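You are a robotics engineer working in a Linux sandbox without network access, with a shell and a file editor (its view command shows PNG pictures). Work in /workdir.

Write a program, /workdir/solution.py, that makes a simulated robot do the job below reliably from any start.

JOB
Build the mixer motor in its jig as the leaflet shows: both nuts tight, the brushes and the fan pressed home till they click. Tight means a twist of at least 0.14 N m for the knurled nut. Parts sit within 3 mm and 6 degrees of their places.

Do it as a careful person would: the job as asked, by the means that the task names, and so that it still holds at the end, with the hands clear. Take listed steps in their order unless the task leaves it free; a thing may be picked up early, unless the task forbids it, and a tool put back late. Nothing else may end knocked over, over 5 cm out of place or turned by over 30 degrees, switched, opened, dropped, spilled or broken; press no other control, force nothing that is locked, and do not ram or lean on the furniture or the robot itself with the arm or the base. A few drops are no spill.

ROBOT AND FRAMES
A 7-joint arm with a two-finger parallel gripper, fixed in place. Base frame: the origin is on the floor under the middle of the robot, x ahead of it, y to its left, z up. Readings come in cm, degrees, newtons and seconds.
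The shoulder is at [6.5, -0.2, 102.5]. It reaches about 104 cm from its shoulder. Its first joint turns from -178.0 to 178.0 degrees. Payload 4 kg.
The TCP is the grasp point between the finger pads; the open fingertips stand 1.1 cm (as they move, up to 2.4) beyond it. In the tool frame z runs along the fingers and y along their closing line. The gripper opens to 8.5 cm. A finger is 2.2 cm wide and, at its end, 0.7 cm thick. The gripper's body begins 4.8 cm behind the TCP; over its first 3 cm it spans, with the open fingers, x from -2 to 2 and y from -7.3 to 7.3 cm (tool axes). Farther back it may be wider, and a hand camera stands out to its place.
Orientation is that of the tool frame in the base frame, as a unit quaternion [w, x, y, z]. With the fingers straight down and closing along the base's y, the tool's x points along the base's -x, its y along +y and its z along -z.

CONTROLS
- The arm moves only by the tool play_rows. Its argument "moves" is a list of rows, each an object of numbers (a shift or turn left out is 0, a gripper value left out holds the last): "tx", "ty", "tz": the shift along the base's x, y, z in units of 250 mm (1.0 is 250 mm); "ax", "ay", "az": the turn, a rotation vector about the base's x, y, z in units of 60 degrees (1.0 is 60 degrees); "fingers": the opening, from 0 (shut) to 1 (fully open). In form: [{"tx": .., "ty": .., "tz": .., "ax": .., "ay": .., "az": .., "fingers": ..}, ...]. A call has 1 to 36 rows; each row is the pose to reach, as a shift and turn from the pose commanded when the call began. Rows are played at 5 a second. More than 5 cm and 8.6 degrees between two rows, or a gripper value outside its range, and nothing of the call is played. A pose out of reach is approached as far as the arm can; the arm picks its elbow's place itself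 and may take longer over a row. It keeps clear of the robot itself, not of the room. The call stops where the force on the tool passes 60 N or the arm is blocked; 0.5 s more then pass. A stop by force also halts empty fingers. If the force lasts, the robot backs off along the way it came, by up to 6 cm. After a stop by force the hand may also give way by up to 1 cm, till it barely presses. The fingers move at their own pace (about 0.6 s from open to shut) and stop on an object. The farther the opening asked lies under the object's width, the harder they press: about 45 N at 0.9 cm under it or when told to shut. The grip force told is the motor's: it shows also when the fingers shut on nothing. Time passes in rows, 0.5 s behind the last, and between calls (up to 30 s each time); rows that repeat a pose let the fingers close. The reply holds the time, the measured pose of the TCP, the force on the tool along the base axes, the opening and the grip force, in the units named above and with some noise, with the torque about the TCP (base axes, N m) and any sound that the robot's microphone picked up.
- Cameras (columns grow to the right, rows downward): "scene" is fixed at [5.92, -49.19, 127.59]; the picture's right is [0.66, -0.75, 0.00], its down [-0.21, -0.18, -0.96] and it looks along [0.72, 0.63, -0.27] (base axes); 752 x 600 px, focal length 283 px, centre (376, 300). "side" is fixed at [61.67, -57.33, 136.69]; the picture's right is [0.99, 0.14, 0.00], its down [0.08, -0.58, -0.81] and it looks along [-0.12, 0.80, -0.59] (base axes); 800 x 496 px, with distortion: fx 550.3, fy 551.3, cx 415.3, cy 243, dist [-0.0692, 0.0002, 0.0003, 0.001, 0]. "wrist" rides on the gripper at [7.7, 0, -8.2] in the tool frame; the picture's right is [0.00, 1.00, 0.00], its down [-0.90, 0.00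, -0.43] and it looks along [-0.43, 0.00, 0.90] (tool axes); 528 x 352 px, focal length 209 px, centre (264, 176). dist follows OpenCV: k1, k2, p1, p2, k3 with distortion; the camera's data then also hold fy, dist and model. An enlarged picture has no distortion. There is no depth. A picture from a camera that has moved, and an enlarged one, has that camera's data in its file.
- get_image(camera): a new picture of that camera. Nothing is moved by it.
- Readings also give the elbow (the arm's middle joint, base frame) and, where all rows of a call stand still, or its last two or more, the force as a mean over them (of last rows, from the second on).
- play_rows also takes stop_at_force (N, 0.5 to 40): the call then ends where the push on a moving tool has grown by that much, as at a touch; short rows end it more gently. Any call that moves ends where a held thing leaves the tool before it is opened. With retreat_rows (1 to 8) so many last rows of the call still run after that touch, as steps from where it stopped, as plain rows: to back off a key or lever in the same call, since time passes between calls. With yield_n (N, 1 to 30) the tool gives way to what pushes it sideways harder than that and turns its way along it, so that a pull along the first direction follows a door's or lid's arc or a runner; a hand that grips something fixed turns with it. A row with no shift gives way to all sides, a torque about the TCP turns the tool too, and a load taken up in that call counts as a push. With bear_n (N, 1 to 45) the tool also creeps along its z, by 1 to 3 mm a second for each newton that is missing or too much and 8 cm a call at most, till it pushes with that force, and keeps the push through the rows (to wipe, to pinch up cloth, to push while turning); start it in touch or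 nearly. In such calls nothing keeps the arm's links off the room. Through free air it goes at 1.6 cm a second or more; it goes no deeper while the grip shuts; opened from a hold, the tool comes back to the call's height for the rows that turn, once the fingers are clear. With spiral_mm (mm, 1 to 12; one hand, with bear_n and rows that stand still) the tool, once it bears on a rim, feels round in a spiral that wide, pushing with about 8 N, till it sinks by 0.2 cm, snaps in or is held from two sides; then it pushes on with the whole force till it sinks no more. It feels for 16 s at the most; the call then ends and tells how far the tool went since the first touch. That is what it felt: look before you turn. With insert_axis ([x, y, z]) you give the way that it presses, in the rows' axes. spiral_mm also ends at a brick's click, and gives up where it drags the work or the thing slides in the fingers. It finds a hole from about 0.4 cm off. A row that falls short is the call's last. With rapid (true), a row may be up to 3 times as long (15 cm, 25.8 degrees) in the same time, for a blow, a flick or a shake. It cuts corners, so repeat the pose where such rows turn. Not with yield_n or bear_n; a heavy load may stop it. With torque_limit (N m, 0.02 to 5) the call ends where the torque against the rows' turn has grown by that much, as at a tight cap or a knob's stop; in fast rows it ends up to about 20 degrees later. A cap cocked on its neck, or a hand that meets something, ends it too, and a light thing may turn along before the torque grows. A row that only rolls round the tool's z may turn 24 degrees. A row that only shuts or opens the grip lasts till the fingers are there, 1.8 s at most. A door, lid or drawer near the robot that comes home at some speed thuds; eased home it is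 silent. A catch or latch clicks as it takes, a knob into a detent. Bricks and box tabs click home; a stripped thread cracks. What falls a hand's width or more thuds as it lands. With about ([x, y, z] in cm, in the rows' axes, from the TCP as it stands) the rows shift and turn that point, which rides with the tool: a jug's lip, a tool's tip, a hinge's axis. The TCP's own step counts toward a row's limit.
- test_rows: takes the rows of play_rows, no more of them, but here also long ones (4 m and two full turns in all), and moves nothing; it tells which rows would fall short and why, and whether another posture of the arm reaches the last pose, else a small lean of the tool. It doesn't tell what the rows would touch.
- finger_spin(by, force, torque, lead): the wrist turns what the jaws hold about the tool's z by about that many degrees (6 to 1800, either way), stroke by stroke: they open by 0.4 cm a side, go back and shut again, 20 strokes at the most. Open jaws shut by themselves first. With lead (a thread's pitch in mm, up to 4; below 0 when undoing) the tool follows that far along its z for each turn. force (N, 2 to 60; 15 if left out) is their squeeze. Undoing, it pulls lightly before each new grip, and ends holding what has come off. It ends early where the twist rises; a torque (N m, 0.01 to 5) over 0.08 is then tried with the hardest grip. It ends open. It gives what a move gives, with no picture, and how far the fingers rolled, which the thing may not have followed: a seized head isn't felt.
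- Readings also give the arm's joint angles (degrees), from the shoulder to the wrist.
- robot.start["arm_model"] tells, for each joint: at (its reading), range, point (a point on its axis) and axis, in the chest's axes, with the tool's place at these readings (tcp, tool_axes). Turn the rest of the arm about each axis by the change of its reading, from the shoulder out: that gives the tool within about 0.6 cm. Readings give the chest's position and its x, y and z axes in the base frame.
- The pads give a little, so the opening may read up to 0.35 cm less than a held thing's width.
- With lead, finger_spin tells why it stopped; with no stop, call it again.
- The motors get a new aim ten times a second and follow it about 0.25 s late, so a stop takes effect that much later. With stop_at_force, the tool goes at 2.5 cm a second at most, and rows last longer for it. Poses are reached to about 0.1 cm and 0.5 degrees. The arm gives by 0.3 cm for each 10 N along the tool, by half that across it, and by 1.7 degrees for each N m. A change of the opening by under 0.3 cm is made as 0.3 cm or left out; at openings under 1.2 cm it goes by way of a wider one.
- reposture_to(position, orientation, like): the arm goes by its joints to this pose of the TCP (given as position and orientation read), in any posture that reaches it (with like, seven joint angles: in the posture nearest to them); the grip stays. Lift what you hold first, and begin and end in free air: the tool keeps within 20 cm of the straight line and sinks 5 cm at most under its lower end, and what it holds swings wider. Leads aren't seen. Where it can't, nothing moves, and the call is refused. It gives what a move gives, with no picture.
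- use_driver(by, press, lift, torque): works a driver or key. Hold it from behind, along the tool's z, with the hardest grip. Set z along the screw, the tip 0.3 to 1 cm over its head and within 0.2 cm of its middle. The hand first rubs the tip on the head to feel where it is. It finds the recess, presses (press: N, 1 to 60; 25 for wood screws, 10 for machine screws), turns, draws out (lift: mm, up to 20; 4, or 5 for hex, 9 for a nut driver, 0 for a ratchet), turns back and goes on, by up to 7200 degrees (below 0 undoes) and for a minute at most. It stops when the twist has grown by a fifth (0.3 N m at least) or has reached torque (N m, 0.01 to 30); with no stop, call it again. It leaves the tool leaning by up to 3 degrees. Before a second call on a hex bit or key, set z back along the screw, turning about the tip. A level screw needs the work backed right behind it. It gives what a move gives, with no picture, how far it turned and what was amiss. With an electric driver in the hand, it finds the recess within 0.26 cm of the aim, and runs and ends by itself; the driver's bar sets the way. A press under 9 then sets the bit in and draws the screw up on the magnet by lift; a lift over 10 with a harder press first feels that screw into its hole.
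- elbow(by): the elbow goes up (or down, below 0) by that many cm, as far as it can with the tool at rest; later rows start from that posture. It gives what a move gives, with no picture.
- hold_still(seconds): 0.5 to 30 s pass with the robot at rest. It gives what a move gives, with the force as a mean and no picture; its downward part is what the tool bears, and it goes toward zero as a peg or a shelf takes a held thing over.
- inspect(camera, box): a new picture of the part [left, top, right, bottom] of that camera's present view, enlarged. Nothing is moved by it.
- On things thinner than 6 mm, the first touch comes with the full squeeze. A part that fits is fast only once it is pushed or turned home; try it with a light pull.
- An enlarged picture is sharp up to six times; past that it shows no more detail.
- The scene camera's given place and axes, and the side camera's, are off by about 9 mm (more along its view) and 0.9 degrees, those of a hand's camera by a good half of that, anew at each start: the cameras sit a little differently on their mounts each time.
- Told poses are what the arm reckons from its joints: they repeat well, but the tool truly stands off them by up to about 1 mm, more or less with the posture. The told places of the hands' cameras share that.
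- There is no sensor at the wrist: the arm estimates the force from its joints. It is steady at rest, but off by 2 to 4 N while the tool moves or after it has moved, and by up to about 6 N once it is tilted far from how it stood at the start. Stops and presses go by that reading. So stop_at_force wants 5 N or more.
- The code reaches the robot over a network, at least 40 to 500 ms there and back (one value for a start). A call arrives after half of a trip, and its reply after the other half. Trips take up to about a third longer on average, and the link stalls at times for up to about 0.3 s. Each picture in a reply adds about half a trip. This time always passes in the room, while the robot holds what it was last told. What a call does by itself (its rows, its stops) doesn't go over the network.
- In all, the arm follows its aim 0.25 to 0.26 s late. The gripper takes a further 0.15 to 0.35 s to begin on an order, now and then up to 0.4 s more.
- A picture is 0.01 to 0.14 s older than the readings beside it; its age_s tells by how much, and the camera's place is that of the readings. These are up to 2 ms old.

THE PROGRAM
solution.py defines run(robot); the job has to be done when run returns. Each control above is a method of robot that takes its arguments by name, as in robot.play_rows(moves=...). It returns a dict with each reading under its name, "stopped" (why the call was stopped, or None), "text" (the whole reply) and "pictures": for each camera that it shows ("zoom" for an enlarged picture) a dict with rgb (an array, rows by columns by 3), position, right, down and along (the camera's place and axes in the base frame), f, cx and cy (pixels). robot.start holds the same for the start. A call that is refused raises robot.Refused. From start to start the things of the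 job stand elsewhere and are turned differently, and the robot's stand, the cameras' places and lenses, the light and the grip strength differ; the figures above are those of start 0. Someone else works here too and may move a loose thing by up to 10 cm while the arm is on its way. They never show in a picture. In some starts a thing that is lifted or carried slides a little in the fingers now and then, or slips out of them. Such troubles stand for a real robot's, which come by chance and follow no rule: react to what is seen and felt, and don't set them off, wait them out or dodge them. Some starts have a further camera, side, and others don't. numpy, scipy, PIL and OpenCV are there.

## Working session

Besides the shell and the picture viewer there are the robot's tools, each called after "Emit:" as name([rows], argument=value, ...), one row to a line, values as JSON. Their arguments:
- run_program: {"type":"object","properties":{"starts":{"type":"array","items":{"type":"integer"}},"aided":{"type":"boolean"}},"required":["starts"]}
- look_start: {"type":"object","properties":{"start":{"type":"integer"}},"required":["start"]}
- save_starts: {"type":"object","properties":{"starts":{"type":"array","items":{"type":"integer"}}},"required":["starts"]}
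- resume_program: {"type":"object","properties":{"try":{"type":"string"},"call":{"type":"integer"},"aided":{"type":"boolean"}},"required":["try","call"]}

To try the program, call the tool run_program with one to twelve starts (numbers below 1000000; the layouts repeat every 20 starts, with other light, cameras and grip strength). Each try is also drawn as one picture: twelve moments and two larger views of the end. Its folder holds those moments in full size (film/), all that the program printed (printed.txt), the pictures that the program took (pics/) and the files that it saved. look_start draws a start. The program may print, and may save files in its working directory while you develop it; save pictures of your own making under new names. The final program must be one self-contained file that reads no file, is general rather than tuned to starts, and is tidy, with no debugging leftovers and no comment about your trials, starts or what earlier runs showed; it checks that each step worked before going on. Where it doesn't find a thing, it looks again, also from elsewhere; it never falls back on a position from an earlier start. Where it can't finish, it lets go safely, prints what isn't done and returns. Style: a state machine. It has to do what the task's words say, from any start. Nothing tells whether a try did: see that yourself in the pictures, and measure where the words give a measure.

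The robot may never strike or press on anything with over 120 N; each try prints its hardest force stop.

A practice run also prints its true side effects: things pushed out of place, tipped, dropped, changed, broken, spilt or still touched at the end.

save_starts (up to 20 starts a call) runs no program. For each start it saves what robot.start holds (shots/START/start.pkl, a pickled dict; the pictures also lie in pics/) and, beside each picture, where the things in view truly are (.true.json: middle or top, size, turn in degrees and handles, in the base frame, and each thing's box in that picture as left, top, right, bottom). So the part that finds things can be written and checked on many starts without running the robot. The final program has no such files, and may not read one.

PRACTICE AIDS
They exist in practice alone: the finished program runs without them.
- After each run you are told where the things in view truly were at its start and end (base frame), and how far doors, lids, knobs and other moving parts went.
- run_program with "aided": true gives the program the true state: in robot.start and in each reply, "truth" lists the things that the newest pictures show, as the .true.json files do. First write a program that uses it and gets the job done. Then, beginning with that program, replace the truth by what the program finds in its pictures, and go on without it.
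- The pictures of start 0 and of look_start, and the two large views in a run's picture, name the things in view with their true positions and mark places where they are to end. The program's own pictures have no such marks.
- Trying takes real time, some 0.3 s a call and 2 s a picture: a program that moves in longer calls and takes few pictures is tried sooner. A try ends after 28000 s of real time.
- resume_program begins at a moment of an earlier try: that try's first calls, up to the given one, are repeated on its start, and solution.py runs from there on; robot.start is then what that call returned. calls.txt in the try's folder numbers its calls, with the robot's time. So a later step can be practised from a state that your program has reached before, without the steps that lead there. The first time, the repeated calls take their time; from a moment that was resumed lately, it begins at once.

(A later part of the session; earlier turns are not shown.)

```bash
cd /workdir; python3 -c "
import pickle, json, glob
for s in range(20):
    d=pickle.load(open(f'shots/{s}/start.pkl','rb'))
    print(s, d['position'], d['orientation'], d['chest position'], d['joint angles'], {c:(round(p['f']),p['rgb'].shape[:2], p['position'].round().tolist(), 'dist' in p) for c,p in d['pictures'].items()})
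    th={}
    for f in glob.glob(f'shots/{s}/pics/*.true.json'):
        for t in json.load(open(f))['things']:
            th[(t['name'],tuple(t['centre']))]=t
    for k,t in sorted(th.items()):
        print('    ',t['name'],t['centre'],t['size'],t['yaw'],t['tilt'],t['foot_top_z'], {a:b for a,b in t.items() if a not in ('name','centre','size','yaw','tilt','foot_top_z','box')} or '')
" > truth_all.txt; head -c 29000 truth_all.txt
```

```text
0 [25.29, 38.34, 101.41] [0.0, -0.001, 1.0, 0.0] [0.01, 0.01, 102.47] [62.9, 18.2, -0.3, 90.4, 0.1, 71.4, 116.9] {'scene': (283, (600, 752), [6.0, -49.0, 128.0], False), 'wrist': (209, (352, 528), [18.0, 38.0, 110.0], False), 'side': (550, (496, 800), [62.0, -57.0, 137.0], True)}
     air baffle [43.6, 53.8, 72.8] [9.2, 6.1, 1.7] 18.0 0 [72.0, 73.7] 
     carbon brush [62.4, -4.5, 72.7] [1.4, 1.4, 3.4] -75.0 90 [72.0, 73.4] 
     carbon brush [65.5, 6.0, 72.7] [1.4, 1.4, 3.4] -93.0 90 [72.0, 73.4] 
     cooling fan [57.1, -10.6, 72.8] [5.0, 5.0, 1.6] 50.0 0 [72.0, 73.6] 
     drilled block [55.8, 55.0, 73.2] [8.0, 8.0, 2.4] -90.0 0 [72.0, 74.4] 
     field coil [53.5, 39.3, 75.6] [9.2, 5.5, 7.2] -100.0 0 [72.0, 79.2] 
     knurled nut [48.3, -12.9, 72.8] [2.0, 2.0, 1.6] 24.0 0 [72.0, 73.6] 
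     knurled nut [77.9, -7.8, 72.8] [2.0, 2.0, 1.6] -47.0 0 [72.0, 73.6] 
     lower bracket [65.4, 28.6, 80.3] [9.6, 5.0, 16.7] -40.0 0 [72.0, 88.7] 
     mixer armature [45.2, 65.8, 73.8] [3.6, 3.6, 17.7] 61.0 90 [72.0, 75.6] 
     sealed bearing [48.4, 0.5, 73.7] [2.2, 2.2, 0.7] -92.0 0 [73.4, 74.1] 
     sealed bearing [48.6, 6.5, 73.7] [2.2, 2.2, 0.7] -92.0 0 [73.4, 74.1] 
     spacer sleeve [57.8, 27.0, 74.1] [1.2, 1.2, 4.2] -179.0 0 [72.0, 76.2] 
     spacer sleeve [65.8, 19.4, 74.1] [1.2, 1.2, 4.2] -167.0 0 [72.0, 76.2] 
     upper bracket [41.6, 28.5, 73.7] [9.4, 6.4, 3.5] -44.0 0 [72.0, 75.5] 
1 [16.13, 43.07, 104.96] [0.0, 0.0, 1.0, 0.0] [-0.01, 0.0, 102.48] [73.5, 18.8, -4.4, 83.1, 1.5, 78.2, 102.1] {'scene': (824, (600, 752), [50.0, -57.0, 137.0], False), 'wrist': (209, (352, 528), [9.0, 43.0, 113.0], False), 'side': (653, (496, 800), [39.0, -43.0, 205.0], True)}
     air baffle [2.7, 63.8, 72.8] [9.2, 6.1, 1.7] -28.0 0 [72.0, 73.7] 
     carbon brush [60.2, 29.2, 72.7] [1.4, 1.4, 3.4] -71.0 90 [72.0, 73.4] 
     carbon brush [68.8, 29.4, 72.7] [1.4, 1.4, 3.4] -70.0 90 [72.0, 73.4] 
     cooling fan [53.3, 47.0, 72.8] [5.0, 5.0, 1.6] 13.0 0 [72.0, 73.6] 
     drilled block [18.2, 67.7, 73.2] [8.0, 8.0, 2.4] -45.0 0 [72.0, 74.4] 
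     field coil [17.5, 49.1, 75.6] [9.2, 5.5, 7.2] 8.0 0 [72.0, 79.2] 
     knurled nut [51.1, 33.7, 72.8] [2.0, 2.0, 1.6] 4.0 0 [72.0, 73.6] 
     knurled nut [60.7, 36.2, 72.8] [2.0, 2.0, 1.6] 57.0 0 [72.0, 73.6] 
     lower bracket [32.9, 61.8, 80.3] [9.6, 5.0, 16.7] -40.0 0 [72.0, 88.7] 
     mixer armature [5.2, 72.6, 73.8] [3.6, 3.6, 17.7] 47.0 90 [72.0, 75.6] 
     sealed bearing [47.8, 29.2, 73.7] [2.2, 2.2, 0.7] -48.0 0 [73.4, 74.1] 
     sealed bearing [51.8, 24.7, 73.7] [2.2, 2.2, 0.7] -48.0 0 [73.4, 74.1] 
     spacer sleeve [33.0, 31.9, 74.1] [1.2, 1.2, 4.2] 58.0 0 [72.0, 76.2] 
     spacer sleeve [59.8, 8.8, 74.1] [1.2, 1.2, 4.2] 172.0 0 [72.0, 76.2] 
     upper bracket [43.2, 55.0, 73.7] [9.4, 6.4, 3.5] -57.0 0 [72.0, 75.5] 
2 [48.05, 25.39, 96.71] [0.0, -0.001, 1.0, 0.0] [0.01, -0.01, 102.48] [15.8, 30.7, -24.5, 83.1, 13.1, 69.0, 138.1] {'scene': (328, (600, 752), [6.0, 65.0, 143.0], False), 'wrist': (209, (352, 528), [40.0, 25.0, 105.0], False), 'side': (569, (496, 800), [83.0, -4.0, 177.0], True)}
     air baffle [2.5, 67.0, 72.8] [9.2, 6.1, 1.7] -34.0 0 [72.0, 73.7] 
     carbon brush [51.3, 40.3, 72.7] [1.4, 1.4, 3.4] -22.0 90 [72.0, 73.4] 
     carbon brush [58.5, 34.2, 72.7] [1.4, 1.4, 3.4] -47.0 90 [72.0, 73.4] 
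     cooling fan [66.4, 33.2, 72.8] [5.0, 5.0, 1.6] 58.0 0 [72.0, 73.6] 
     field coil [19.9, 60.4, 75.6] [9.2, 5.5, 7.2] 147.0 0 [72.0, 79.2] 
     knurled nut [21.4, 44.7, 72.8] [2.0, 2.0, 1.6] 73.0 0 [72.0, 73.6] 
     knurled nut [39.6, 50.5, 72.8] [2.0, 2.0, 1.6] -28.0 0 [72.0, 73.6] 
     lower bracket [8.2, 80.3, 80.3] [9.6, 5.0, 16.7] -126.0 0 [72.0, 88.7] 
     mixer armature [30.6, 62.4, 73.8] [3.6, 3.6, 17.7] -123.0 90 [72.0, 75.6] 
     parts board [47.1, 26.9, 73.0] [20.0, 12.0, 2.0] -34.0 0 [72.0, 74.0] 
     sealed bearing [44.1, 33.1, 73.7] [2.2, 2.2, 0.7] -34.0 0 [73.4, 74.1] 
     sealed bearing [49.1, 29.8, 73.7] [2.2, 2.2, 0.7] -34.0 0 [73.4, 74.1] 
     spacer sleeve [26.1, 40.5, 72.6] [1.2, 1.2, 4.2] -44.0 90 [71.7, 73.5] 
     spacer sleeve [47.8, 26.2, 74.9] [1.2, 1.2, 4.2] 175.0 0 [72.8, 77.0] 
     upper bracket [48.3, 54.6, 73.7] [9.4, 6.4, 3.5] -106.0 0 [72.0, 75.5] 
3 [16.95, 46.19, 99.24] [0.0, -0.001, 1.0, 0.001] [0.01, -0.01, 102.48] [74.6, 25.0, -2.8, 84.4, 1.3, 70.5, 102.5] {'scene': (369, (600, 752), [40.0, 65.0, 143.0], False), 'wrist': (209, (352, 528), [9.0, 46.0, 107.0], False), 'side': (603, (496, 800), [78.0, -8.0, 192.0], True)}
     air baffle [5.9, 68.6, 72.8] [9.2, 6.1, 1.7] -45.0 0 [72.0, 73.7] 
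     carbon brush [59.4, 37.2, 72.7] [1.4, 1.4, 3.4] -50.0 90 [72.0, 73.4] 
     carbon brush [66.2, 43.6, 72.7] [1.4, 1.4, 3.4] -30.0 90 [72.0, 73.4] 
     cooling fan [56.3, 18.0, 72.8] [5.0, 5.0, 1.6] -105.0 0 [72.0, 73.6] 
     drilled block [18.2, 74.8, 73.2] [8.0, 8.0, 2.4] -45.0 0 [72.0, 74.4] 
     field coil [43.4, 67.3, 75.6] [9.2, 5.5, 7.2] 142.0 0 [72.0, 79.2] 
     knurled nut [24.2, 49.5, 72.8] [2.0, 2.0, 1.6] -159.0 0 [72.0, 73.6] 
     knurled nut [62.6, 46.0, 72.8] [2.0, 2.0, 1.6] -173.0 0 [72.0, 73.6] 
     lower bracket [20.1, 60.5, 80.3] [9.6, 5.0, 16.7] -160.0 0 [72.0, 88.7] 
     mixer armature [37.5, 59.9, 73.8] [3.6, 3.6, 17.7] 75.0 90 [72.0, 75.6] 
     parts board [48.3, 32.1, 73.0] [20.0, 12.0, 2.0] -45.0 0 [72.0, 74.0] 
     sealed bearing [46.5, 38.8, 73.7] [2.2, 2.2, 0.7] -45.0 0 [73.4, 74.1] 
     sealed bearing [50.8, 34.5, 73.7] [2.2, 2.2, 0.7] -45.0 0 [73.4, 74.1] 
     spacer sleeve [19.5, 50.3, 74.1] [1.2, 1.2, 4.2] -149.0 0 [72.0, 76.2] 
     spacer sleeve [33.4, 36.5, 74.1] [1.2, 1.2, 4.2] -144.0 0 [72.0, 76.2] 
     upper bracket [42.4, 52.0, 73.7] [9.4, 6.4, 3.5] -149.0 0 [72.0, 75.5] 
4 [2.47, 45.93, 103.89] [0.0, 0.0, 1.0, 0.0] [-0.0, -0.01, 102.47] [93.4, 21.5, -1.1, 81.0, 0.4, 77.5, 85.4] {'scene': (824, (600, 752), [79.0, -17.0, 166.0], False), 'wrist': (209, (352, 528), [-5.0, 46.0, 112.0], False), 'side': (653, (496, 800), [-11.0, -116.0, 175.0], True)}
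     air baffle [5.1, 54.9, 72.8] [9.2, 6.1, 1.7] -149.0 0 [72.0, 73.7] 
     carbon brush [55.7, 40.1, 72.7] [1.4, 1.4, 3.4] -42.0 90 [72.0, 73.4] 
     carbon brush [58.5, 36.5, 72.7] [1.4, 1.4, 3.4] -52.0 90 [72.0, 73.4] 
     cooling fan [46.1, 43.4, 72.8] [5.0, 5.0, 1.6] -175.0 0 [72.0, 73.6] 
     drilled block [14.7, 64.2, 73.2] [8.0, 8.0, 2.4] -45.0 0 [72.0, 74.4] 
     field coil [16.2, 48.4, 75.6] [9.2, 5.5, 7.2] -57.0 0 [72.0, 79.2] 
     knurled nut [55.5, 33.0, 72.8] [2.0, 2.0, 1.6] 134.0 0 [72.0, 73.6] 
     knurled nut [61.0, 29.4, 72.8] [2.0, 2.0, 1.6] 90.0 0 [72.0, 73.6] 
     lower bracket [28.5, 55.6, 80.3] [9.6, 5.0, 16.7] 73.0 0 [72.0, 88.7] 
     mixer armature [8.2, 73.8, 73.8] [3.6, 3.6, 17.7] -37.0 90 [72.0, 75.6] 
     sealed bearing [42.8, 29.3, 73.7] [2.2, 2.2, 0.7] -45.0 0 [73.4, 74.1] 
     sealed bearing [47.0, 25.0, 73.7] [2.2, 2.2, 0.7] -45.0 0 [73.4, 74.1] 
     spacer sleeve [37.9, 16.3, 74.1] [1.2, 1.2, 4.2] -92.0 0 [72.0, 76.2] 
     spacer sleeve [39.2, 32.2, 73.2] [1.2, 1.2, 4.2] -118.0 72 [71.7, 74.7] 
     upper bracket [27.6, 34.1, 73.7] [9.4, 6.4, 3.5] -135.0 0 [72.0, 75.5] 
5 [35.14, 26.74, 106.78] [0.0, -0.001, 1.0, 0.0] [-0.0, -0.01, 102.47] [36.4, 12.2, -7.6, 88.7, 1.7, 79.2, 136.0] {'scene': (824, (600, 752), [6.0, -118.0, 169.0], False), 'wrist': (209, (352, 528), [28.0, 27.0, 115.0], False), 'side': (632, (496, 800), [94.0, -15.0, 161.0], True)}
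     air baffle [30.4, 52.3, 72.8] [9.2, 6.1, 1.7] 67.0 0 [72.0, 73.7] 
     carbon brush [69.3, 30.8, 72.7] [1.4, 1.4, 3.4] -53.0 90 [72.0, 73.4] 
     carbon brush [70.2, 20.6, 72.7] [1.4, 1.4, 3.4] -33.0 90 [72.0, 73.4] 
     cooling fan [43.1, 47.6, 72.8] [5.0, 5.0, 1.6] -117.0 0 [72.0, 73.6] 
     field coil [22.7, 40.9, 75.6] [9.2, 5.5, 7.2] 92.0 0 [72.0, 79.2] 
     knurled nut [59.9, 11.5, 72.8] [2.0, 2.0, 1.6] -49.0 0 [72.0, 73.6] 
     knurled nut [60.5, 44.1, 72.8] [2.0, 2.0, 1.6] 42.0 0 [72.0, 73.6] 
     lower bracket [41.3, 60.5, 80.3] [9.6, 5.0, 16.7] 128.0 0 [72.0, 88.7] 
     mixer armature [25.3, 64.6, 73.8] [3.6, 3.6, 17.7] -149.0 90 [71.7, 75.9] 
     parts board [50.8, 21.9, 73.0] [20.0, 12.0, 2.0] -54.0 0 [72.0, 74.0] 
     sealed bearing [50.1, 28.8, 73.7] [2.2, 2.2, 0.7] -54.0 0 [73.4, 74.1] 
     sealed bearing [53.6, 23.9, 73.7] [2.2, 2.2, 0.7] -54.0 0 [73.4, 74.1] 
     spacer sleeve [59.4, 6.3, 74.1] [1.2, 1.2, 4.2] 33.0 0 [72.0, 76.2] 
     spacer sleeve [69.1, 35.4, 74.1] [1.2, 1.2, 4.2] -17.0 0 [72.0, 76.2] 
     upper bracket [58.4, 34.6, 73.7] [9.4, 6.4, 3.5] -72.0 0 [72.0, 75.5] 
6 [54.34, 6.96, 96.61] [0.0, 0.0, 1.0, 0.0] [0.01, 0.0, 102.49] [-24.9, 41.2, -60.5, 83.1, 36.2, 76.6, 142.2] {'scene': (266, (600, 752), [40.0, 64.0, 127.0], False), 'wrist': (209, (352, 528), [47.0, 7.0, 105.0], False), 'side': (653, (496, 800), [87.0, -14.0, 187.0], True)}
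     air baffle [25.2, 52.2, 72.8] [9.2, 6.1, 1.7] -85.0 0 [72.0, 73.7] 
     carbon brush [60.0, 25.7, 72.7] [1.4, 1.4, 3.4] -17.0 90 [72.0, 73.4] 
     carbon brush [72.1, 27.7, 72.7] [1.4, 1.4, 3.4] -17.0 90 [72.0, 73.4] 
     cooling fan [75.5, 24.0, 72.8] [5.0, 5.0, 1.6] 123.0 0 [72.0, 73.6] 
     field coil [43.9, 59.5, 75.6] [9.2, 5.5, 7.2] -121.0 0 [72.0, 79.2] 
     knurled nut [33.2, 31.5, 72.8] [2.0, 2.0, 1.6] 120.0 0 [72.0, 73.6] 
     knurled nut [46.7, 23.8, 73.6] [2.0, 2.0, 1.6] 60.0 0 [72.8, 74.4] 
     lower bracket [51.7, 51.0, 80.3] [9.6, 5.0, 16.7] 38.0 0 [72.0, 88.7] 
     mixer armature [28.2, 43.4, 73.9] [3.6, 3.6, 17.7] 109.0 88 [71.8, 76.0] 
     parts board [52.5, 19.6, 73.0] [20.0, 12.0, 2.0] -45.0 0 [72.0, 74.0] 
     sealed bearing [50.7, 26.3, 73.7] [2.2, 2.2, 0.7] -45.0 0 [73.4, 74.1] 
     sealed bearing [55.0, 22.1, 73.7] [2.2, 2.2, 0.7] -45.0 0 [73.4, 74.1] 
     spacer sleeve [52.7, 43.0, 74.1] [1.2, 1.2, 4.2] -78.0 0 [72.0, 76.2] 
     spacer sleeve [68.4, 22.0, 74.1] [1.2, 1.2, 4.2] 166.0 0 [72.0, 76.2] 
     upper bracket [60.9, 38.2, 73.7] [9.4, 6.4, 3.5] 24.0 0 [72.0, 75.5] 
7 [47.38, 26.67, 105.79] [0.0, 0.0, 1.0, 0.0] [0.02, -0.0, 102.49] [22.1, 26.6, -17.7, 71.1, 7.9, 83.5, 141.1] {'scene': (785, (600, 752), [85.0, 2.0, 201.0], False), 'wrist': (209, (352, 528), [40.0, 27.0, 114.0], False), 'side': (653, (496, 800), [-126.0, -129.0, 213.0], True)}
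     air baffle [21.8, 37.9, 72.8] [9.2, 6.1, 1.7] -51.0 0 [72.0, 73.7] 
     carbon brush [61.9, 38.6, 72.7] [1.4, 1.4, 3.4] -67.0 90 [72.0, 73.4] 
     carbon brush [63.0, 19.9, 72.7] [1.4, 1.4, 3.4] -54.0 90 [72.0, 73.4] 
     cooling fan [40.5, 29.1, 73.9] [5.0, 5.0, 1.6] -82.0 10 [72.5, 75.3] 
     field coil [33.0, 61.1, 75.6] [9.2, 5.5, 7.2] -35.0 0 [72.0, 79.2] 
     knurled nut [54.0, 50.0, 72.8] [2.0, 2.0, 1.6] 119.0 0 [72.0, 73.6] 
     knurled nut [66.8, 29.7, 72.8] [2.0, 2.0, 1.6] -134.0 0 [72.0, 73.6] 
     lower bracket [4.7, 64.7, 80.3] [9.6, 5.0, 16.7] -94.0 0 [72.0, 88.7] 
     mixer armature [20.5, 44.4, 74.0] [3.6, 3.6, 17.7] 89.0 88 [71.8, 76.1] 
     parts board [48.3, 25.4, 73.0] [20.0, 12.0, 2.0] -55.0 0 [72.0, 74.0] 
     sealed bearing [47.7, 32.4, 73.7] [2.2, 2.2, 0.7] -55.0 0 [73.4, 74.1] 
     sealed bearing [51.2, 27.5, 73.7] [2.2, 2.2, 0.7] -55.0 0 [73.4, 74.1] 
     spacer sleeve [27.5, 53.6, 74.1] [1.2, 1.2, 4.2] 175.0 0 [72.0, 76.2] 
     spacer sleeve [41.5, 62.5, 74.1] [1.2, 1.2, 4.2] -147.0 0 [72.0, 76.2] 
     upper bracket [44.0, 51.4, 73.7] [9.4, 6.4, 3.5] 61.0 0 [72.0, 75.5] 
8 [16.26, 38.67, 97.97] [0.0, -0.001, 1.0, 0.0] [-0.0, 0.0, 102.48] [72.2, 16.5, -3.5, 99.9, 1.1, 63.7, 104.0] {'scene': (812, (600, 752), [60.0, -57.0, 139.0], False), 'wrist': (209, (352, 528), [9.0, 39.0, 106.0], False), 'side': (653, (496, 800), [50.0, -43.0, 202.0], True)}
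     air baffle [23.4, 46.7, 72.8] [9.2, 6.1, 1.7] 72.0 0 [72.0, 73.7] 
     carbon brush [67.1, 23.2, 72.7] [1.4, 1.4, 3.4] -45.0 90 [72.0, 73.4] 
     carbon brush [73.3, 28.0, 72.7] [1.4, 1.4, 3.4] -22.0 90 [72.0, 73.4] 
     cooling fan [76.2, 22.5, 72.8] [5.0, 5.0, 1.6] -167.0 0 [72.0, 73.6] 
     drilled block [25.3, 60.7, 73.2] [8.0, 8.0, 2.4] -45.0 0 [72.0, 74.4] 
     field coil [38.5, 57.3, 75.6] [9.2, 5.5, 7.2] -97.0 0 [72.0, 79.2] 
     knurled nut [39.3, 24.4, 72.8] [2.0, 2.0, 1.6] -134.0 0 [72.0, 73.6] 
     knurled nut [51.4, 39.7, 72.8] [2.0, 2.0, 1.6] -162.0 0 [72.0, 73.6] 
     lower bracket [67.3, 32.8, 80.3] [9.6, 5.0, 16.7] 66.0 0 [72.0, 88.7] 
     mixer armature [31.3, 41.8, 73.8] [3.6, 3.6, 17.7] 136.0 90 [72.0, 75.6] 
     sealed bearing [54.1, 25.2, 73.7] [2.2, 2.2, 0.7] -42.0 0 [73.4, 74.1] 
     sealed bearing [58.6, 21.2, 73.7] [2.2, 2.2, 0.7] -42.0 0 [73.4, 74.1] 
     spacer sleeve [33.1, 29.8, 74.1] [1.2, 1.2, 4.2] 123.0 0 [72.0, 76.2] 
     spacer sleeve [64.7, 5.1, 74.1] [1.2, 1.2, 4.2] 125.0 0 [72.0, 76.2] 
     upper bracket [58.9, 45.0, 73.7] [9.4, 6.4, 3.5] 142.0 0 [72.0, 75.5] 
9 [7.96, 45.27, 105.46] [0.0, 0.0, 1.0, 0.0] [0.03, 0.0, 102.48] [87.7, 20.0, 0.5, 80.3, -0.2, 79.7, 92.8] {'scene': (824, (600, 752), [33.0, -35.0, 219.0], False), 'wrist': (209, (352, 528), [0.0, 45.0, 113.0], False), 'side': (653, (496, 800), [-69.0, -110.0, 231.0], True)}
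     air baffle [14.7, 68.1, 72.8] [9.2, 6.1, 1.7] -74.0 0 [72.0, 73.7] 
     carbon brush [70.5, 33.7, 72.7] [1.4, 1.4, 3.4] -45.0 90 [72.0, 73.4] 
     carbon brush [74.1, 30.2, 72.7] [1.4, 1.4, 3.4] -45.0 90 [72.0, 73.4] 
     cooling fan [70.4, 29.6, 73.6] [5.0, 5.0, 1.6] -109.0 19 [71.8, 75.3] 
     field coil [50.5, 58.0, 75.6] [9.2, 5.5, 7.2] -127.0 0 [72.0, 79.2] 
     knurled nut [41.0, 37.9, 72.8] [2.0, 2.0, 1.6] 68.0 0 [72.0, 73.6] 
     knurled nut [68.0, 20.2, 72.8] [2.0, 2.0, 1.6] 55.0 0 [72.0, 73.6] 
     lower bracket [39.7, 67.7, 80.3] [9.6, 5.0, 16.7] 36.0 0 [72.0, 88.7] 
     mixer armature [42.8, 78.6, 73.8] [3.6, 3.6, 17.7] -137.0 90 [72.0, 75.6] 
     sealed bearing [57.1, 35.2, 73.7] [2.2, 2.2, 0.7] -45.0 0 [73.4, 74.1] 
     sealed bearing [61.4, 31.0, 73.7] [2.2, 2.2, 0.7] -45.0 0 [73.4, 74.1] 
     spacer sleeve [38.6, 41.2, 74.1] [1.2, 1.2, 4.2] 107.0 0 [72.0, 76.2] 
     spacer sleeve [55.1, 51.1, 74.1] [1.2, 1.2, 4.2] -122.0 0 [72.0, 76.2] 
     upper bracket [65.4, 39.9, 73.7] [9.4, 6.4, 3.5] 37.0 0 [72.0, 75.5] 
10 [24.03, 39.22, 101.66] [0.0, 0.0, 1.0, 0.0] [-0.01, -0.0, 102.48] [64.7, 18.4, -0.6, 89.7, 0.2, 71.9, 114.7] {'scene': (696, (600, 752), [110.0, -8.0, 166.0], False), 'wrist': (209, (352, 528), [16.0, 39.0, 110.0], False), 'side': (653, (496, 800), [11.0, -85.0, 168.0], True)}
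     air baffle [44.6, 57.7, 72.8] [9.2, 6.1, 1.7] -158.0 0 [72.0, 73.7] 
     carbon brush [59.0, 33.4, 72.7] [1.4, 1.4, 3.4] -24.0 90 [72.0, 73.4] 
     carbon brush [63.6, 31.4, 72.7] [1.4, 1.4, 3.4] -24.0 90 [72.0, 73.4] 
     cooling fan [62.4, 35.3, 72.8] [5.0, 5.0, 1.6] -26.0 0 [72.0, 73.6] 
     drilled block [21.1, 64.3, 73.2] [8.0, 8.0, 2.4] -18.0 0 [72.0, 74.4] 
     field coil [27.4, 48.7, 75.6] [9.2, 5.5, 7.2] -52.0 0 [72.0, 79.2] 
     knurled nut [53.6, 18.3, 73.6] [2.0, 2.0, 1.6] 49.0 0 [72.8, 74.4] 
     knurled nut [70.6, 31.8, 72.8] [2.0, 2.0, 1.6] -82.0 0 [72.0, 73.6] 
     lower bracket [13.7, 54.1, 80.3] [9.6, 5.0, 16.7] 123.0 0 [72.0, 88.7] 
     mixer armature [29.7, 55.7, 73.8] [3.6, 3.6, 17.7] 24.0 90 [71.3, 76.3] 
     parts board [52.8, 21.3, 73.0] [20.0, 12.0, 2.0] -44.0 0 [72.0, 74.0] 
     sealed bearing [50.8, 28.0, 73.7] [2.2, 2.2, 0.7] -44.0 0 [73.4, 74.1] 
     sealed bearing [55.2, 23.8, 73.7] [2.2, 2.2, 0.7] -44.0 0 [73.4, 74.1] 
     spacer sleeve [36.8, 31.1, 74.1] [1.2, 1.2, 4.2] 99.0 0 [72.0, 76.2] 
     spacer sleeve [48.0, 50.2, 74.1] [1.2, 1.2, 4.2] 116.0 0 [72.0, 76.2] 
     upper bracket [69.2, 10.9, 73.7] [9.4, 6.4, 3.5] -19.0 0 [72.0, 75.5] 
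11 [13.82, 39.57, 97.75] [-0.001, 0.0, 1.0, 0.001] [-0.0, 0.0, 102.5] [77.3, 16.9, -1.6, 99.7, 0.4, 63.4, 101.0] {'scene': (824, (600, 752), [-8.0, -91.0, 135.0], False), 'wrist': (209, (352, 528), [6.0, 40.0, 106.0], False), 'side': (535, (496, 800), [91.0, -14.0, 170.0], True)}
     air baffle [4.5, 70.6, 72.8] [9.2, 6.1, 1.7] -91.0 0 [72.0, 73.7] 
     carbon brush [54.9, 42.1, 72.7] [1.4, 1.4, 3.4] -44.0 90 [72.0, 73.4] 
     carbon brush [64.7, 35.9, 72.7] [1.4, 1.4, 3.4] -48.0 90 [72.0, 73.4] 
     cooling fan [67.1, 17.9, 72.8] [5.0, 5.0, 1.6] 120.0 0 [72.0, 73.6] 
     drilled block [18.2, 67.7, 73.2] [8.0, 8.0, 2.4] -45.0 0 [72.0, 74.4] 
     field coil [19.7, 47.1, 75.6] [9.2, 5.5, 7.2] -41.0 0 [72.0, 79.2] 
     knurled nut [40.6, 51.6, 72.8] [2.0, 2.0, 1.6] 11.0 0 [72.0, 73.6] 
     knurled nut [62.1, 45.7, 72.8] [2.0, 2.0, 1.6] -96.0 0 [72.0, 73.6] 
     lower bracket [28.4, 53.2, 80.3] [9.6, 5.0, 16.7] -149.0 0 [72.0, 88.7] 
     mixer armature [47.1, 51.6, 73.8] [3.6, 3.6, 17.7] 153.0 90 [72.0, 75.6] 
     sealed bearing [48.5, 30.3, 73.7] [2.2, 2.2, 0.7] -41.0 0 [73.4, 74.1] 
     sealed bearing [53.1, 26.4, 73.7] [2.2, 2.2, 0.7] -41.0 0 [73.4, 74.1] 
     spacer sleeve [38.0, 28.1, 74.1] [1.2, 1.2, 4.2] -22.0 0 [72.0, 76.2] 
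     spacer sleeve [47.1, 41.1, 74.1] [1.2, 1.2, 4.2] -113.0 0 [72.0, 76.2] 
     upper bracket [38.5, 61.3, 73.7] [9.4, 6.4, 3.5] 65.0 0 [72.0, 75.5] 
12 [26.22, 37.77, 97.17] [0.0, 0.001, 1.0, 0.0] [-0.01, 0.01, 102.5] [61.2, 20.3, -0.6, 95.8, 0.3, 63.9, 118.0] {'scene': (680, (600, 752), [96.0, -11.0, 183.0], False), 'wrist': (209, (352, 528), [19.0, 38.0, 105.0], False), 'side': (653, (496, 800), [-1.0, -87.0, 167.0], True)}
     air baffle [13.8, 71.1, 72.8] [9.2, 6.1, 1.7] 60.0 0 [72.0, 73.7] 
     carbon brush [64.6, 26.2, 72.7] [1.4, 1.4, 3.4] -33.0 90 [72.0, 73.4] 
     carbon brush [67.8, 23.9, 72.7] [1.4, 1.4, 3.4] -29.0 90 [72.0, 73.4] 
     cooling fan [71.8, 15.4, 72.8] [5.0, 5.0, 1.6] 159.0 0 [72.0, 73.6] 
     drilled block [21.8, 64.2, 73.2] [8.0, 8.0, 2.4] -45.0 0 [72.0, 74.4] 
     field coil [45.8, 51.0, 75.6] [9.2, 5.5, 7.2] -45.0 0 [72.0, 79.2] 
     knurled nut [58.1, 31.1, 72.8] [2.0, 2.0, 1.6] -94.0 0 [72.0, 73.6] 
     knurled nut [66.4, 31.9, 72.8] [2.0, 2.0, 1.6] -115.0 0 [72.0, 73.6] 
     lower bracket [29.6, 51.6, 80.3] [9.6, 5.0, 16.7] -104.0 0 [72.0, 88.7] 
     mixer armature [33.4, 66.4, 73.8] [3.6, 3.6, 17.7] -167.0 90 [72.0, 75.6] 
     parts board [52.5, 19.5, 73.0] [20.0, 12.0, 2.0] -47.0 0 [72.0, 74.0] 
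     sealed bearing [50.9, 26.3, 73.7] [2.2, 2.2, 0.7] -47.0 0 [73.4, 74.1] 
     sealed bearing [55.0, 21.9, 73.7] [2.2, 2.2, 0.7] -47.0 0 [73.4, 74.1] 
     spacer sleeve [49.0, 29.2, 74.9] [1.2, 1.2, 4.2] 160.0 0 [72.8, 77.0] 
     spacer sleeve [62.5, 5.7, 74.1] [1.2, 1.2, 4.2] -127.0 0 [72.0, 76.2] 
     upper bracket [36.1, 30.1, 73.7] [9.4, 6.4, 3.5] 79.0 0 [72.0, 75.5] 
13 [12.55, 44.01, 95.96] [0.0, 0.0, 1.0, 0.0] [0.0, -0.01, 102.48] [80.2, 23.1, -1.7, 93.9, 0.7, 62.9, 97.9] {'scene': (824, (600, 752), [36.0, -40.0, 166.0], False), 'wrist': (209, (352, 528), [5.0, 44.0, 104.0], False), 'side': (653, (496, 800), [-243.0, 403.0, 200.0], True)}
     air baffle [34.1, 46.1, 72.8] [9.2, 6.1, 1.7] -52.0 0 [72.0, 73.7] 
     carbon brush [50.3, 14.9, 72.7] [1.4, 1.4, 3.4] -107.0 90 [72.0, 73.4] 
     carbon brush [62.7, 15.3, 72.7] [1.4, 1.4, 3.4] -110.0 75 [71.6, 73.8] 
     cooling fan [66.3, 14.7, 73.1] [5.0, 5.0, 1.6] 145.0 8 [71.9, 74.3] 
     field coil [43.5, 58.8, 75.6] [9.2, 5.5, 7.2] 17.0 0 [72.0, 79.2] 
     knurled nut [34.7, 18.1, 73.6] [2.0, 2.0, 1.6] 147.0 0 [72.8, 74.4] 
     knurled nut [71.4, 6.9, 72.8] [2.0, 2.0, 1.6] -94.0 0 [72.0, 73.6] 
     lower bracket [57.7, 47.0, 80.3] [9.6, 5.0, 16.7] -27.0 0 [72.0, 88.7] 
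     mixer armature [36.2, 73.3, 73.8] [3.6, 3.6, 17.7] -64.0 90 [72.0, 75.6] 
     parts board [40.2, 19.8, 73.0] [20.0, 12.0, 2.0] -86.0 0 [72.0, 74.0] 
     sealed bearing [43.3, 26.1, 73.7] [2.2, 2.2, 0.7] -86.0 0 [73.4, 74.1] 
     sealed bearing [43.7, 20.1, 73.7] [2.2, 2.2, 0.7] -86.0 0 [73.4, 74.1] 
     spacer sleeve [45.9, 5.5, 74.1] [1.2, 1.2, 4.2] 19.0 0 [72.0, 76.2] 
     spacer sleeve [58.8, 39.5, 74.1] [1.2, 1.2, 4.2] 68.0 0 [72.0, 76.2] 
     upper bracket [55.6, 22.4, 73.7] [9.4, 6.4, 3.5] -89.0 0 [72.0, 75.5] 
14 [46.24, 22.01, 102.66] [0.0, 0.0, 1.0, 0.0] [-0.01, -0.01, 102.49] [5.8, 25.5, -35.1, 82.3, 14.7, 76.8, 138.3] {'scene': (824, (600, 752), [54.0, -42.0, 145.0], False), 'wrist': (209, (352, 528), [39.0, 22.0, 111.0], False), 'side': (653, (496, 800), [-51.0, -131.0, 151.0], True)}
     air baffle [2.8, 68.3, 72.8] [9.2, 6.1, 1.7] -51.0 0 [72.0, 73.7] 
     carbon brush [47.6, 39.3, 72.7] [1.4, 1.4, 3.4] -13.0 90 [72.0, 73.4] 
     carbon brush [53.2, 39.0, 72.7] [1.4, 1.4, 3.4] -44.0 90 [72.0, 73.4] 
     cooling fan [58.0, 23.7, 72.8] [5.0, 5.0, 1.6] 4.0 0 [72.0, 73.6] 
     field coil [15.5, 58.4, 75.6] [9.2, 5.5, 7.2] 47.0 0 [72.0, 79.2] 
     knurled nut [16.0, 50.3, 72.8] [2.0, 2.0, 1.6] -50.0 0 [72.0, 73.6] 
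     knurled nut [35.4, 53.7, 72.8] [2.0, 2.0, 1.6] 157.0 0 [72.0, 73.6] 
     lower bracket [24.0, 75.3, 80.3] [9.6, 5.0, 16.7] 118.0 0 [72.0, 88.7] 
     mixer armature [31.7, 66.0, 73.8] [3.6, 3.6, 17.7] -167.0 90 [72.0, 75.6] 
     parts board [39.5, 31.0, 73.0] [20.0, 12.0, 2.0] -45.0 0 [72.0, 74.0] 
     sealed bearing [37.7, 37.7, 73.7] [2.2, 2.2, 0.7] -45.0 0 [73.4, 74.1] 
     sealed bearing [41.9, 33.4, 73.7] [2.2, 2.2, 0.7] -45.0 0 [73.4, 74.1] 
     spacer sleeve [17.7, 46.2, 74.1] [1.2, 1.2, 4.2] -175.0 0 [72.0, 76.2] 
     spacer sleeve [49.2, 60.3, 74.1] [1.2, 1.2, 4.2] -53.0 0 [72.0, 76.2] 
     upper bracket [46.0, 52.8, 73.7] [9.4, 6.4, 3.5] 31.0 0 [72.0, 75.5] 
15 [7.99, 45.31, 98.79] [0.0, 0.0, 1.0, 0.001] [-0.01, 0.0, 102.49] [83.3, 22.8, -5.8, 89.0, 2.4, 68.3, 90.5] {'scene': (684, (600, 752), [78.0, -21.0, 165.0], False), 'wrist': (209, (352, 528), [0.0, 45.0, 107.0], False), 'side': (653, (496, 800), [-13.0, -120.0, 173.0], True)}
     air baffle [-0.1, 64.2, 72.9] [9.2, 6.1, 1.7] 61.0 0 [72.0, 73.7] 
     carbon brush [59.6, 24.7, 72.7] [1.4, 1.4, 3.4] -50.0 90 [72.0, 73.4] 
     carbon brush [62.0, 32.8, 72.7] [1.4, 1.4, 3.4] -32.0 90 [72.0, 73.4] 
     cooling fan [48.9, 8.0, 72.8] [5.0, 5.0, 1.6] -54.0 0 [72.0, 73.6] 
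     drilled block [14.7, 64.2, 73.2] [8.0, 8.0, 2.4] -45.0 0 [72.0, 74.4] 
     field coil [19.4, 45.4, 75.6] [9.2, 5.5, 7.2] -110.0 0 [72.0, 79.2] 
     knurled nut [32.5, 22.0, 72.8] [2.0, 2.0, 1.6] -153.0 0 [72.0, 73.6] 
     knurled nut [76.7, 32.7, 72.8] [2.0, 2.0, 1.6] -166.0 0 [72.0, 73.6] 
     lower bracket [28.2, 64.2, 80.3] [9.6, 5.0, 16.7] -118.0 0 [72.0, 88.7] 
     mixer armature [5.2, 72.8, 73.8] [3.6, 3.6, 17.7] 133.0 92 [71.8, 75.9] 
     sealed bearing [43.0, 28.2, 73.7] [2.2, 2.2, 0.7] -45.0 0 [73.4, 74.1] 
     sealed bearing [47.2, 23.9, 73.7] [2.2, 2.2, 0.7] -45.0 0 [73.4, 74.1] 
     spacer sleeve [26.6, 32.4, 74.1] [1.2, 1.2, 4.2] 62.0 0 [72.0, 76.2] 
     spacer sleeve [61.2, 21.2, 74.1] [1.2, 1.2, 4.2] 41.0 0 [72.0, 76.2] 
     upper bracket [38.8, 53.1, 73.7] [9.4, 6.4, 3.5] -45.0 0 [72.0, 75.5] 
16 [12.38, 44.31, 106.18] [0.001, 0.0, 1.0, 0.001] [-0.01, 0.01, 102.48] [80.8, 19.1, -1.3, 80.3, 0.5, 80.6, 97.9] {'scene': (824, (600, 752), [65.0, -29.0, 163.0], False), 'wrist': (209, (352, 528), [5.0, 44.0, 114.0], False), 'side': (653, (496, 800), [-31.0, -126.0, 140.0], True)}
     air baffle [5.9, 67.6, 72.8] [9.2, 6.1, 1.7] -164.0 0 [72.0, 73.7] 
     carbon brush [54.2, 39.9, 72.7] [1.4, 1.4, 3.4] -48.0 90 [72.0, 73.4] 
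     carbon brush [73.4, 33.0, 72.7] [1.4, 1.4, 3.4] -43.0 90 [72.0, 73.4] 
     cooling fan [49.4, 47.3, 72.8] [5.0, 5.0, 1.6] 179.0 0 [72.0, 73.6] 
     drilled block [21.8, 71.3, 73.2] [8.0, 8.0, 2.4] -45.0 0 [72.0, 74.4] 
     field coil [21.3, 47.5, 75.6] [9.2, 5.5, 7.2] 163.0 0 [72.0, 79.2] 
     knurled nut [39.7, 28.7, 72.8] [2.0, 2.0, 1.6] -124.0 0 [72.0, 73.6] 
     knurled nut [47.4, 22.4, 72.8] [2.0, 2.0, 1.6] 19.0 0 [72.0, 73.6] 
     lower bracket [35.2, 62.4, 80.3] [9.6, 5.0, 16.7] 80.0 0 [72.0, 88.7] 
     mixer armature [16.8, 64.1, 73.8] [3.6, 3.6, 17.7] 35.0 90 [72.0, 75.6] 
     sealed bearing [50.0, 35.2, 73.7] [2.2, 2.2, 0.7] -45.0 0 [73.4, 74.1] 
     sealed bearing [54.3, 31.0, 73.7] [2.2, 2.2, 0.7] -45.0 0 [73.4, 74.1] 
     spacer sleeve [42.7, 23.6, 74.1] [1.2, 1.2, 4.2] 177.0 0 [72.0, 76.2] 
     spacer sleeve [61.5, 39.2, 74.1] [1.2, 1.2, 4.2] -75.0 0 [72.0, 76.2] 
     upper bracket [33.4, 41.1, 73.7] [9.4, 6.4, 3.5] -159.0 0 [72.0, 75.5] 
17 [32.17, 35.36, 97.34] [0.0, 0.0, 1.0, 0.0] [-0.0, -0.0, 102.47] [48.9, 21.9, -6.2, 93.2, 2.6, 65.0, 124.2] {'scene': (313, (600, 752), [22.0, 65.0, 143.0], False), 'wrist': (209, (352, 528), [25.0, 35.0, 106.0], False), 'side': (650, (496, 800), [98.0, -1.0, 176.0], True)}
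     air baffle [43.1, 67.3, 72.8] [9.2, 6.1, 1.7] -167.0 0 [72.0, 73.7] 
     carbon brush [56.1, 45.3, 72.7] [1.4, 1.4, 3.4] -33.0 90 [72.0, 73.4] 
     carbon brush [61.9, 43.4, 72.7] [1.4, 1.4, 3.4] -43.0 90 [72.0, 73.4] 
     cooling fan [72.3, 29.1, 72.8] [5.0, 5.0, 1.6] 135.0 0 [72.0, 73.6] 
     drilled block [21.8, 71.3, 73.2] [8.0, 8.0, 2.4] -45.0 0 [72.0, 74.4] 
     field coil [8.2, 74.9, 75.6] [9.2, 5.5, 7.2] 20.0 0 [72.0, 79.2] 
     knurled nut [57.6, 21.7, 73.6] [2.0, 2.0, 1.6] -21.0 0 [72.8, 74.4] 
     knurled nut [70.5, 22.4, 72.8] [2.0, 2.0, 1.6] -51.0 0 [72.0, 73.6] 
     lower bracket [24.8, 54.8, 80.3] [9.6, 5.0, 16.7] 172.0 0 [72.0, 88.7] 
     mixer armature [32.0, 81.8, 73.8] [3.6, 3.6, 17.7] 67.0 90 [72.0, 75.6] 
     parts board [51.2, 29.1, 73.0] [20.0, 12.0, 2.0] -50.0 0 [72.0, 74.0] 
     sealed bearing [50.1, 36.0, 73.7] [2.2, 2.2, 0.7] -50.0 0 [73.4, 74.1] 
     sealed bearing [53.9, 31.4, 73.7] [2.2, 2.2, 0.7] -50.0 0 [73.4, 74.1] 
     spacer sleeve [38.1, 36.3, 74.1] [1.2, 1.2, 4.2] 49.0 0 [72.0, 76.2] 
     spacer sleeve [71.3, 54.9, 74.1] [1.2, 1.2, 4.2] 3.0 0 [72.0, 76.2] 
     upper bracket [48.1, 49.5, 73.7] [9.4, 6.4, 3.5] 58.0 0 [72.0, 75.5] 
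18 [7.76, 45.38, 106.28] [0.0, 0.0, 1.0, 0.0] [-0.01, -0.0, 102.49] [88.9, 19.9, 1.9, 78.9, -0.7, 81.2, 93.0] {'scene': (700, (600, 752), [73.0, -43.0, 146.0], False), 'wrist': (209, (352, 528), [0.0, 45.0, 114.0], False), 'side': (653, (496, 800), [-27.0, -136.0, 152.0], True)}
     air baffle [7.2, 69.2, 72.8] [9.2, 6.1, 1.7] -2.0 0 [72.0, 73.7] 
     carbon brush [68.2, 31.3, 72.7] [1.4, 1.4, 3.4] -35.0 90 [72.0, 73.4] 
     carbon brush [68.8, 19.0, 72.7] [1.4, 1.4, 3.4] -38.0 90 [72.0, 73.4] 
     cooling fan [47.3, 22.3, 74.0] [5.0, 5.0, 1.6] -125.0 9 [72.6, 75.4] 
     drilled block [21.8, 64.2, 73.2] [8.0, 8.0, 2.4] -45.0 0 [72.0, 74.4] 
     field coil [46.3, 58.2, 75.6] [9.2, 5.5, 7.2] 59.0 0 [72.0, 79.2] 
     knurled nut [41.1, 50.2, 72.8] [2.0, 2.0, 1.6] 21.0 0 [72.0, 73.6] 
     knurled nut [62.5, 6.2, 72.8] [2.0, 2.0, 1.6] -163.0 0 [72.0, 73.6] 
     lower bracket [26.4, 52.3, 80.3] [9.6, 5.0, 16.7] -127.0 0 [72.0, 88.7] 
     mixer armature [31.0, 34.7, 73.8] [3.6, 3.6, 17.7] -163.0 90 [72.0, 75.6] 
     sealed bearing [52.3, 27.0, 73.7] [2.2, 2.2, 0.7] -45.0 0 [73.4, 74.1] 
     sealed bearing [56.6, 22.8, 73.7] [2.2, 2.2, 0.7] -45.0 0 [73.4, 74.1] 
     spacer sleeve [39.7, 27.4, 74.1] [1.2, 1.2, 4.2] -38.0 0 [72.0, 76.2] 
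     spacer sleeve [73.7, 37.3, 74.1] [1.2, 1.2, 4.2] -127.0 0 [72.0, 76.2] 
     upper bracket [58.0, 37.7, 73.7] [9.4, 6.4, 3.5] 89.0 0 [72.0, 75.5] 
19 [21.07, 40.86, 98.62] [0.001, 0.0, 1.0, 0.001] [0.01, -0.01, 102.48] [66.2, 20.5, -4.7, 92.7, 1.8, 66.8, 108.7] {'scene': (824, (600, 752), [24.0, -77.0, 163.0], False), 'wrist': (209, (352, 528), [14.0, 41.0, 107.0], False), 'side': (558, (496, 800), [120.0, 3.0, 163.0], True)}
     air baffle [12.2, 65.0, 72.8] [9.2, 6.1, 1.7] -114.0 0 [72.0, 73.7] 
     carbon brush [67.1, 39.9, 72.7] [1.4, 1.4, 3.4] -79.0 90 [72.0, 73.4] 
     carbon brush [73.4, 31.4, 72.7] [1.4, 1.4, 3.4] -59.0 90 [72.0, 73.4] 
     cooling fan [75.1, 28.5, 72.8] [5.0, 5.0, 1.6] 70.0 0 [72.0, 73.6] 
     drilled block [25.3, 67.8, 73.2] [8.0, 8.0, 2.4] -45.0 0 [72.0, 74.4] 
     field coil [27.2, 53.4, 75.6] [9.2, 5.5, 7.2] -158.0 0 [72.0, 79.2] 
     knurled nut [60.0, 35.3, 72.8] [2.0, 2.0, 1.6] -54.0 0 [72.0, 73.6] 
     knurled nut [74.7, 38.7, 72.8] [2.0, 2.0, 1.6] 70.0 0 [72.0, 73.6] 
     lower bracket [39.5, 62.3, 80.3] [9.6, 5.0, 16.7] -150.0 0 [72.0, 88.7] 
     mixer armature [53.4, 49.4, 73.8] [3.6, 3.6, 17.7] 49.0 90 [72.0, 75.6] 
     sealed bearing [53.6, 31.7, 73.7] [2.2, 2.2, 0.7] -45.0 0 [73.4, 74.1] 
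     sealed bearing [57.8, 27.5, 73.7] [2.2, 2.2, 0.7] -45.0 0 [73.4, 74.1] 
     spacer sleeve [33.4, 41.8, 74.1] [1.2, 1.2, 4.2] 73.0 0 [72.0, 76.2] 
     spacer sleeve [45.7, 22.1, 74.1] [1.2, 1.2, 4.2] 10.0 0 [72.0, 76.2] 
     upper bracket [69.2, 11.4, 73.7] [9.4, 6.4, 3.5] 151.0 0 [72.0, 75.5] 
```

```bash
cd /workdir; python3 -c "
import pickle, cv2, numpy as np
for name,rng in (('a',range(0,6)),('b',range(6,12)),('c',range(12,20))):
    ims=[]
    for s in rng:
        d=pickle.load(open(f'shots/{s}/start.pkl','rb'))
        im=cv2.resize(d['pictures']['side']['rgb'],(800,496))
        cv2.putText(im,str(s),(10,30),0,1,(255,255,0),2)
        ims.append(im)
    rows=[np.hstack(ims[i:i+2]) for i in range(0,len(ims),2)]
    cv2.imwrite(f'/tmp/side_{name}.png',np.vstack(rows)[...,::-1])
"
```

```text
(no output)
```

View /tmp/side_a.png

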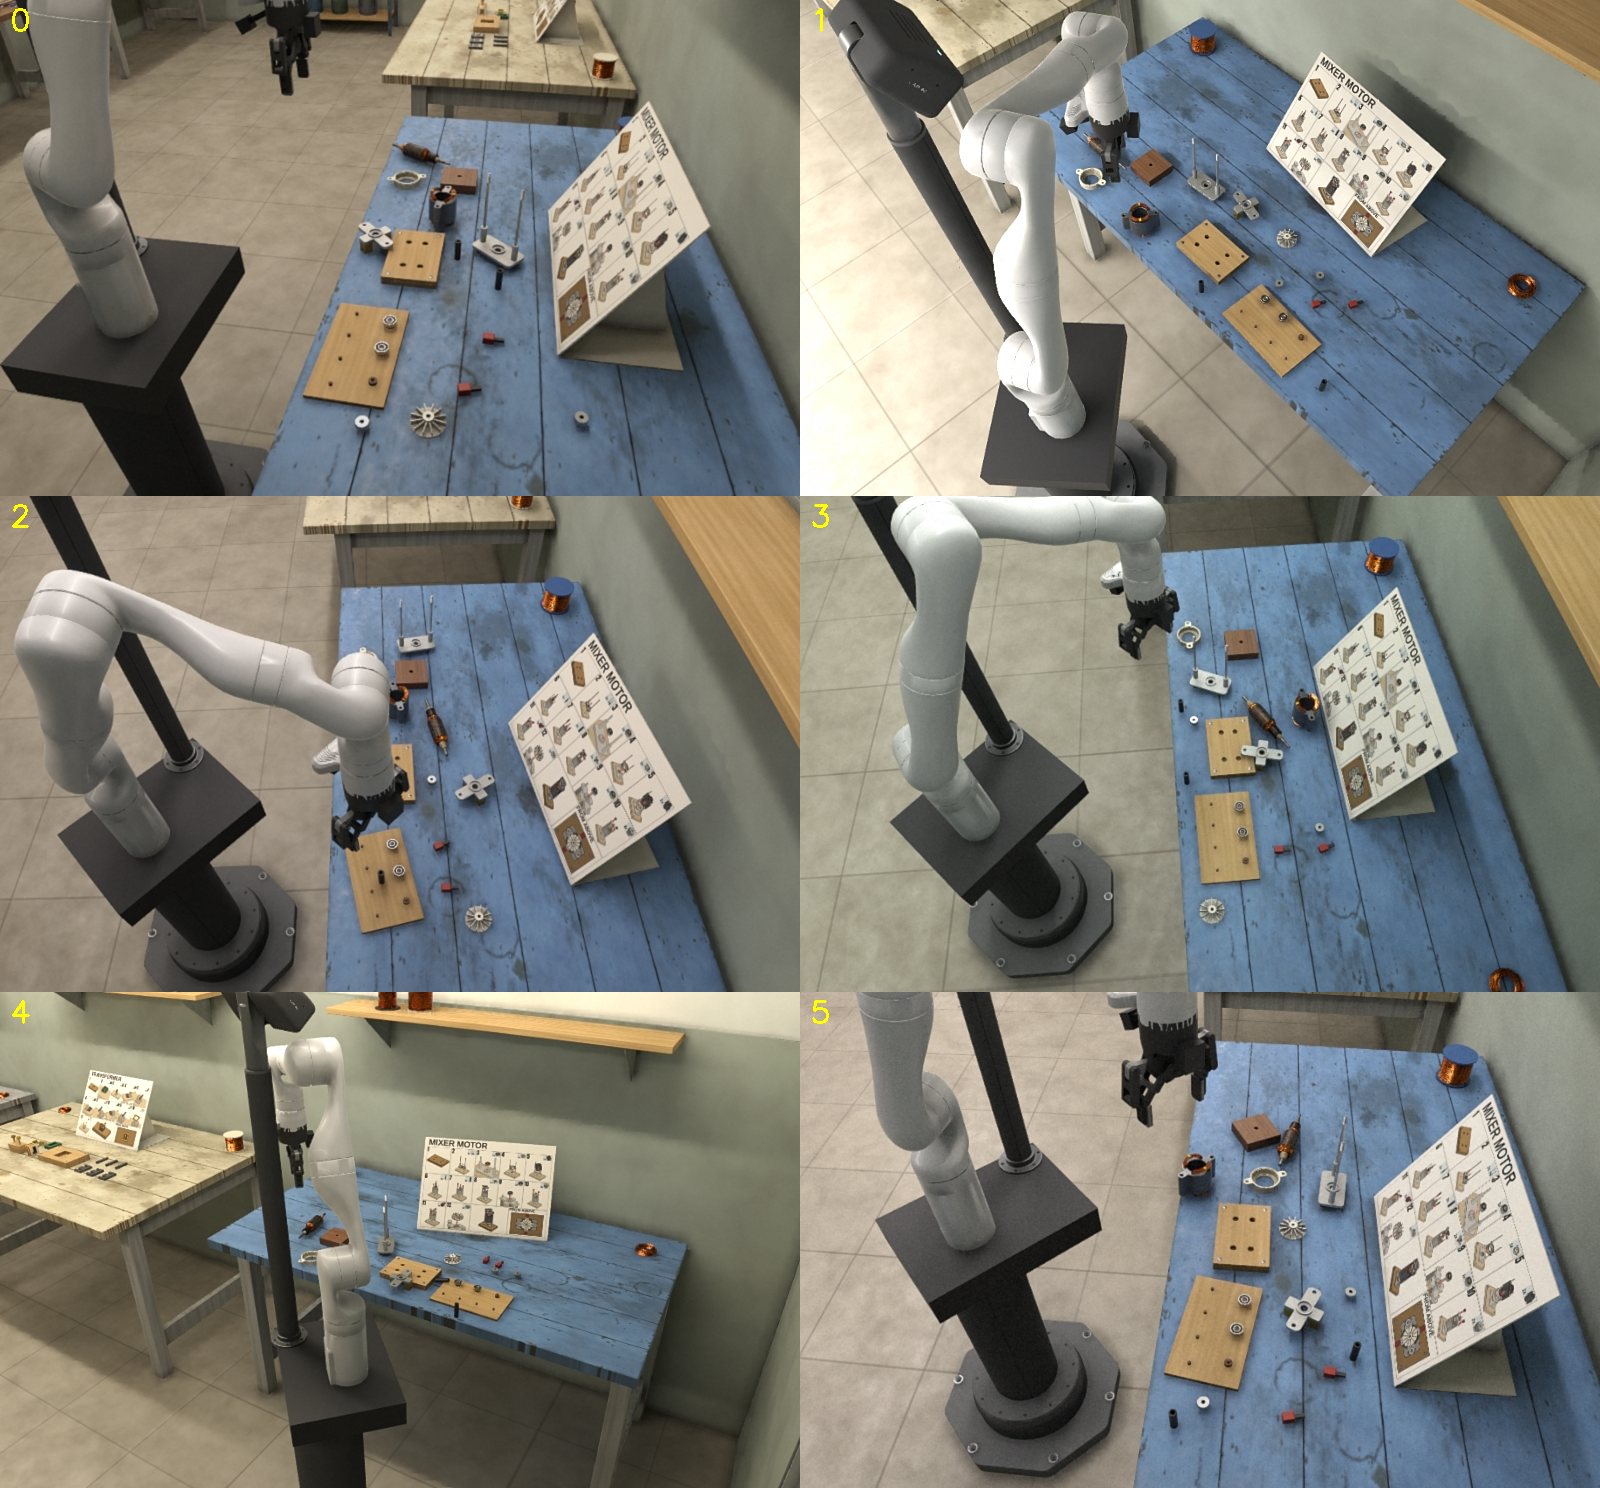

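```bash
cd /workdir; cat > solution.py <<'EOF'
import numpy as np, pickle
from PIL import Image
from scipy.spatial.transform import Rotation as Rot

def run(robot):
    print(dir(robot))
    r = robot.inspect(camera='scene', box=[320,275,430,390])
    print(r['text'])
    print({k:(v if k!='rgb' else v.shape) for k,v in r['pictures']['zoom'].items()})
    r = robot.inspect(camera='side', box=[540,90,720,380])
    r = robot.inspect(camera='side', box=[360,130,540,300])
    r = robot.inspect(camera='side', box=[290,290,520,450])
    r = robot.play_rows(moves=[{'tz':0.1}])
    print(r['text'], r.keys(), r['pictures'].keys())
    r = robot.test_rows(moves=[{'tx':1.0}])
    print(r)
EOF
```

```text
(no output)
```

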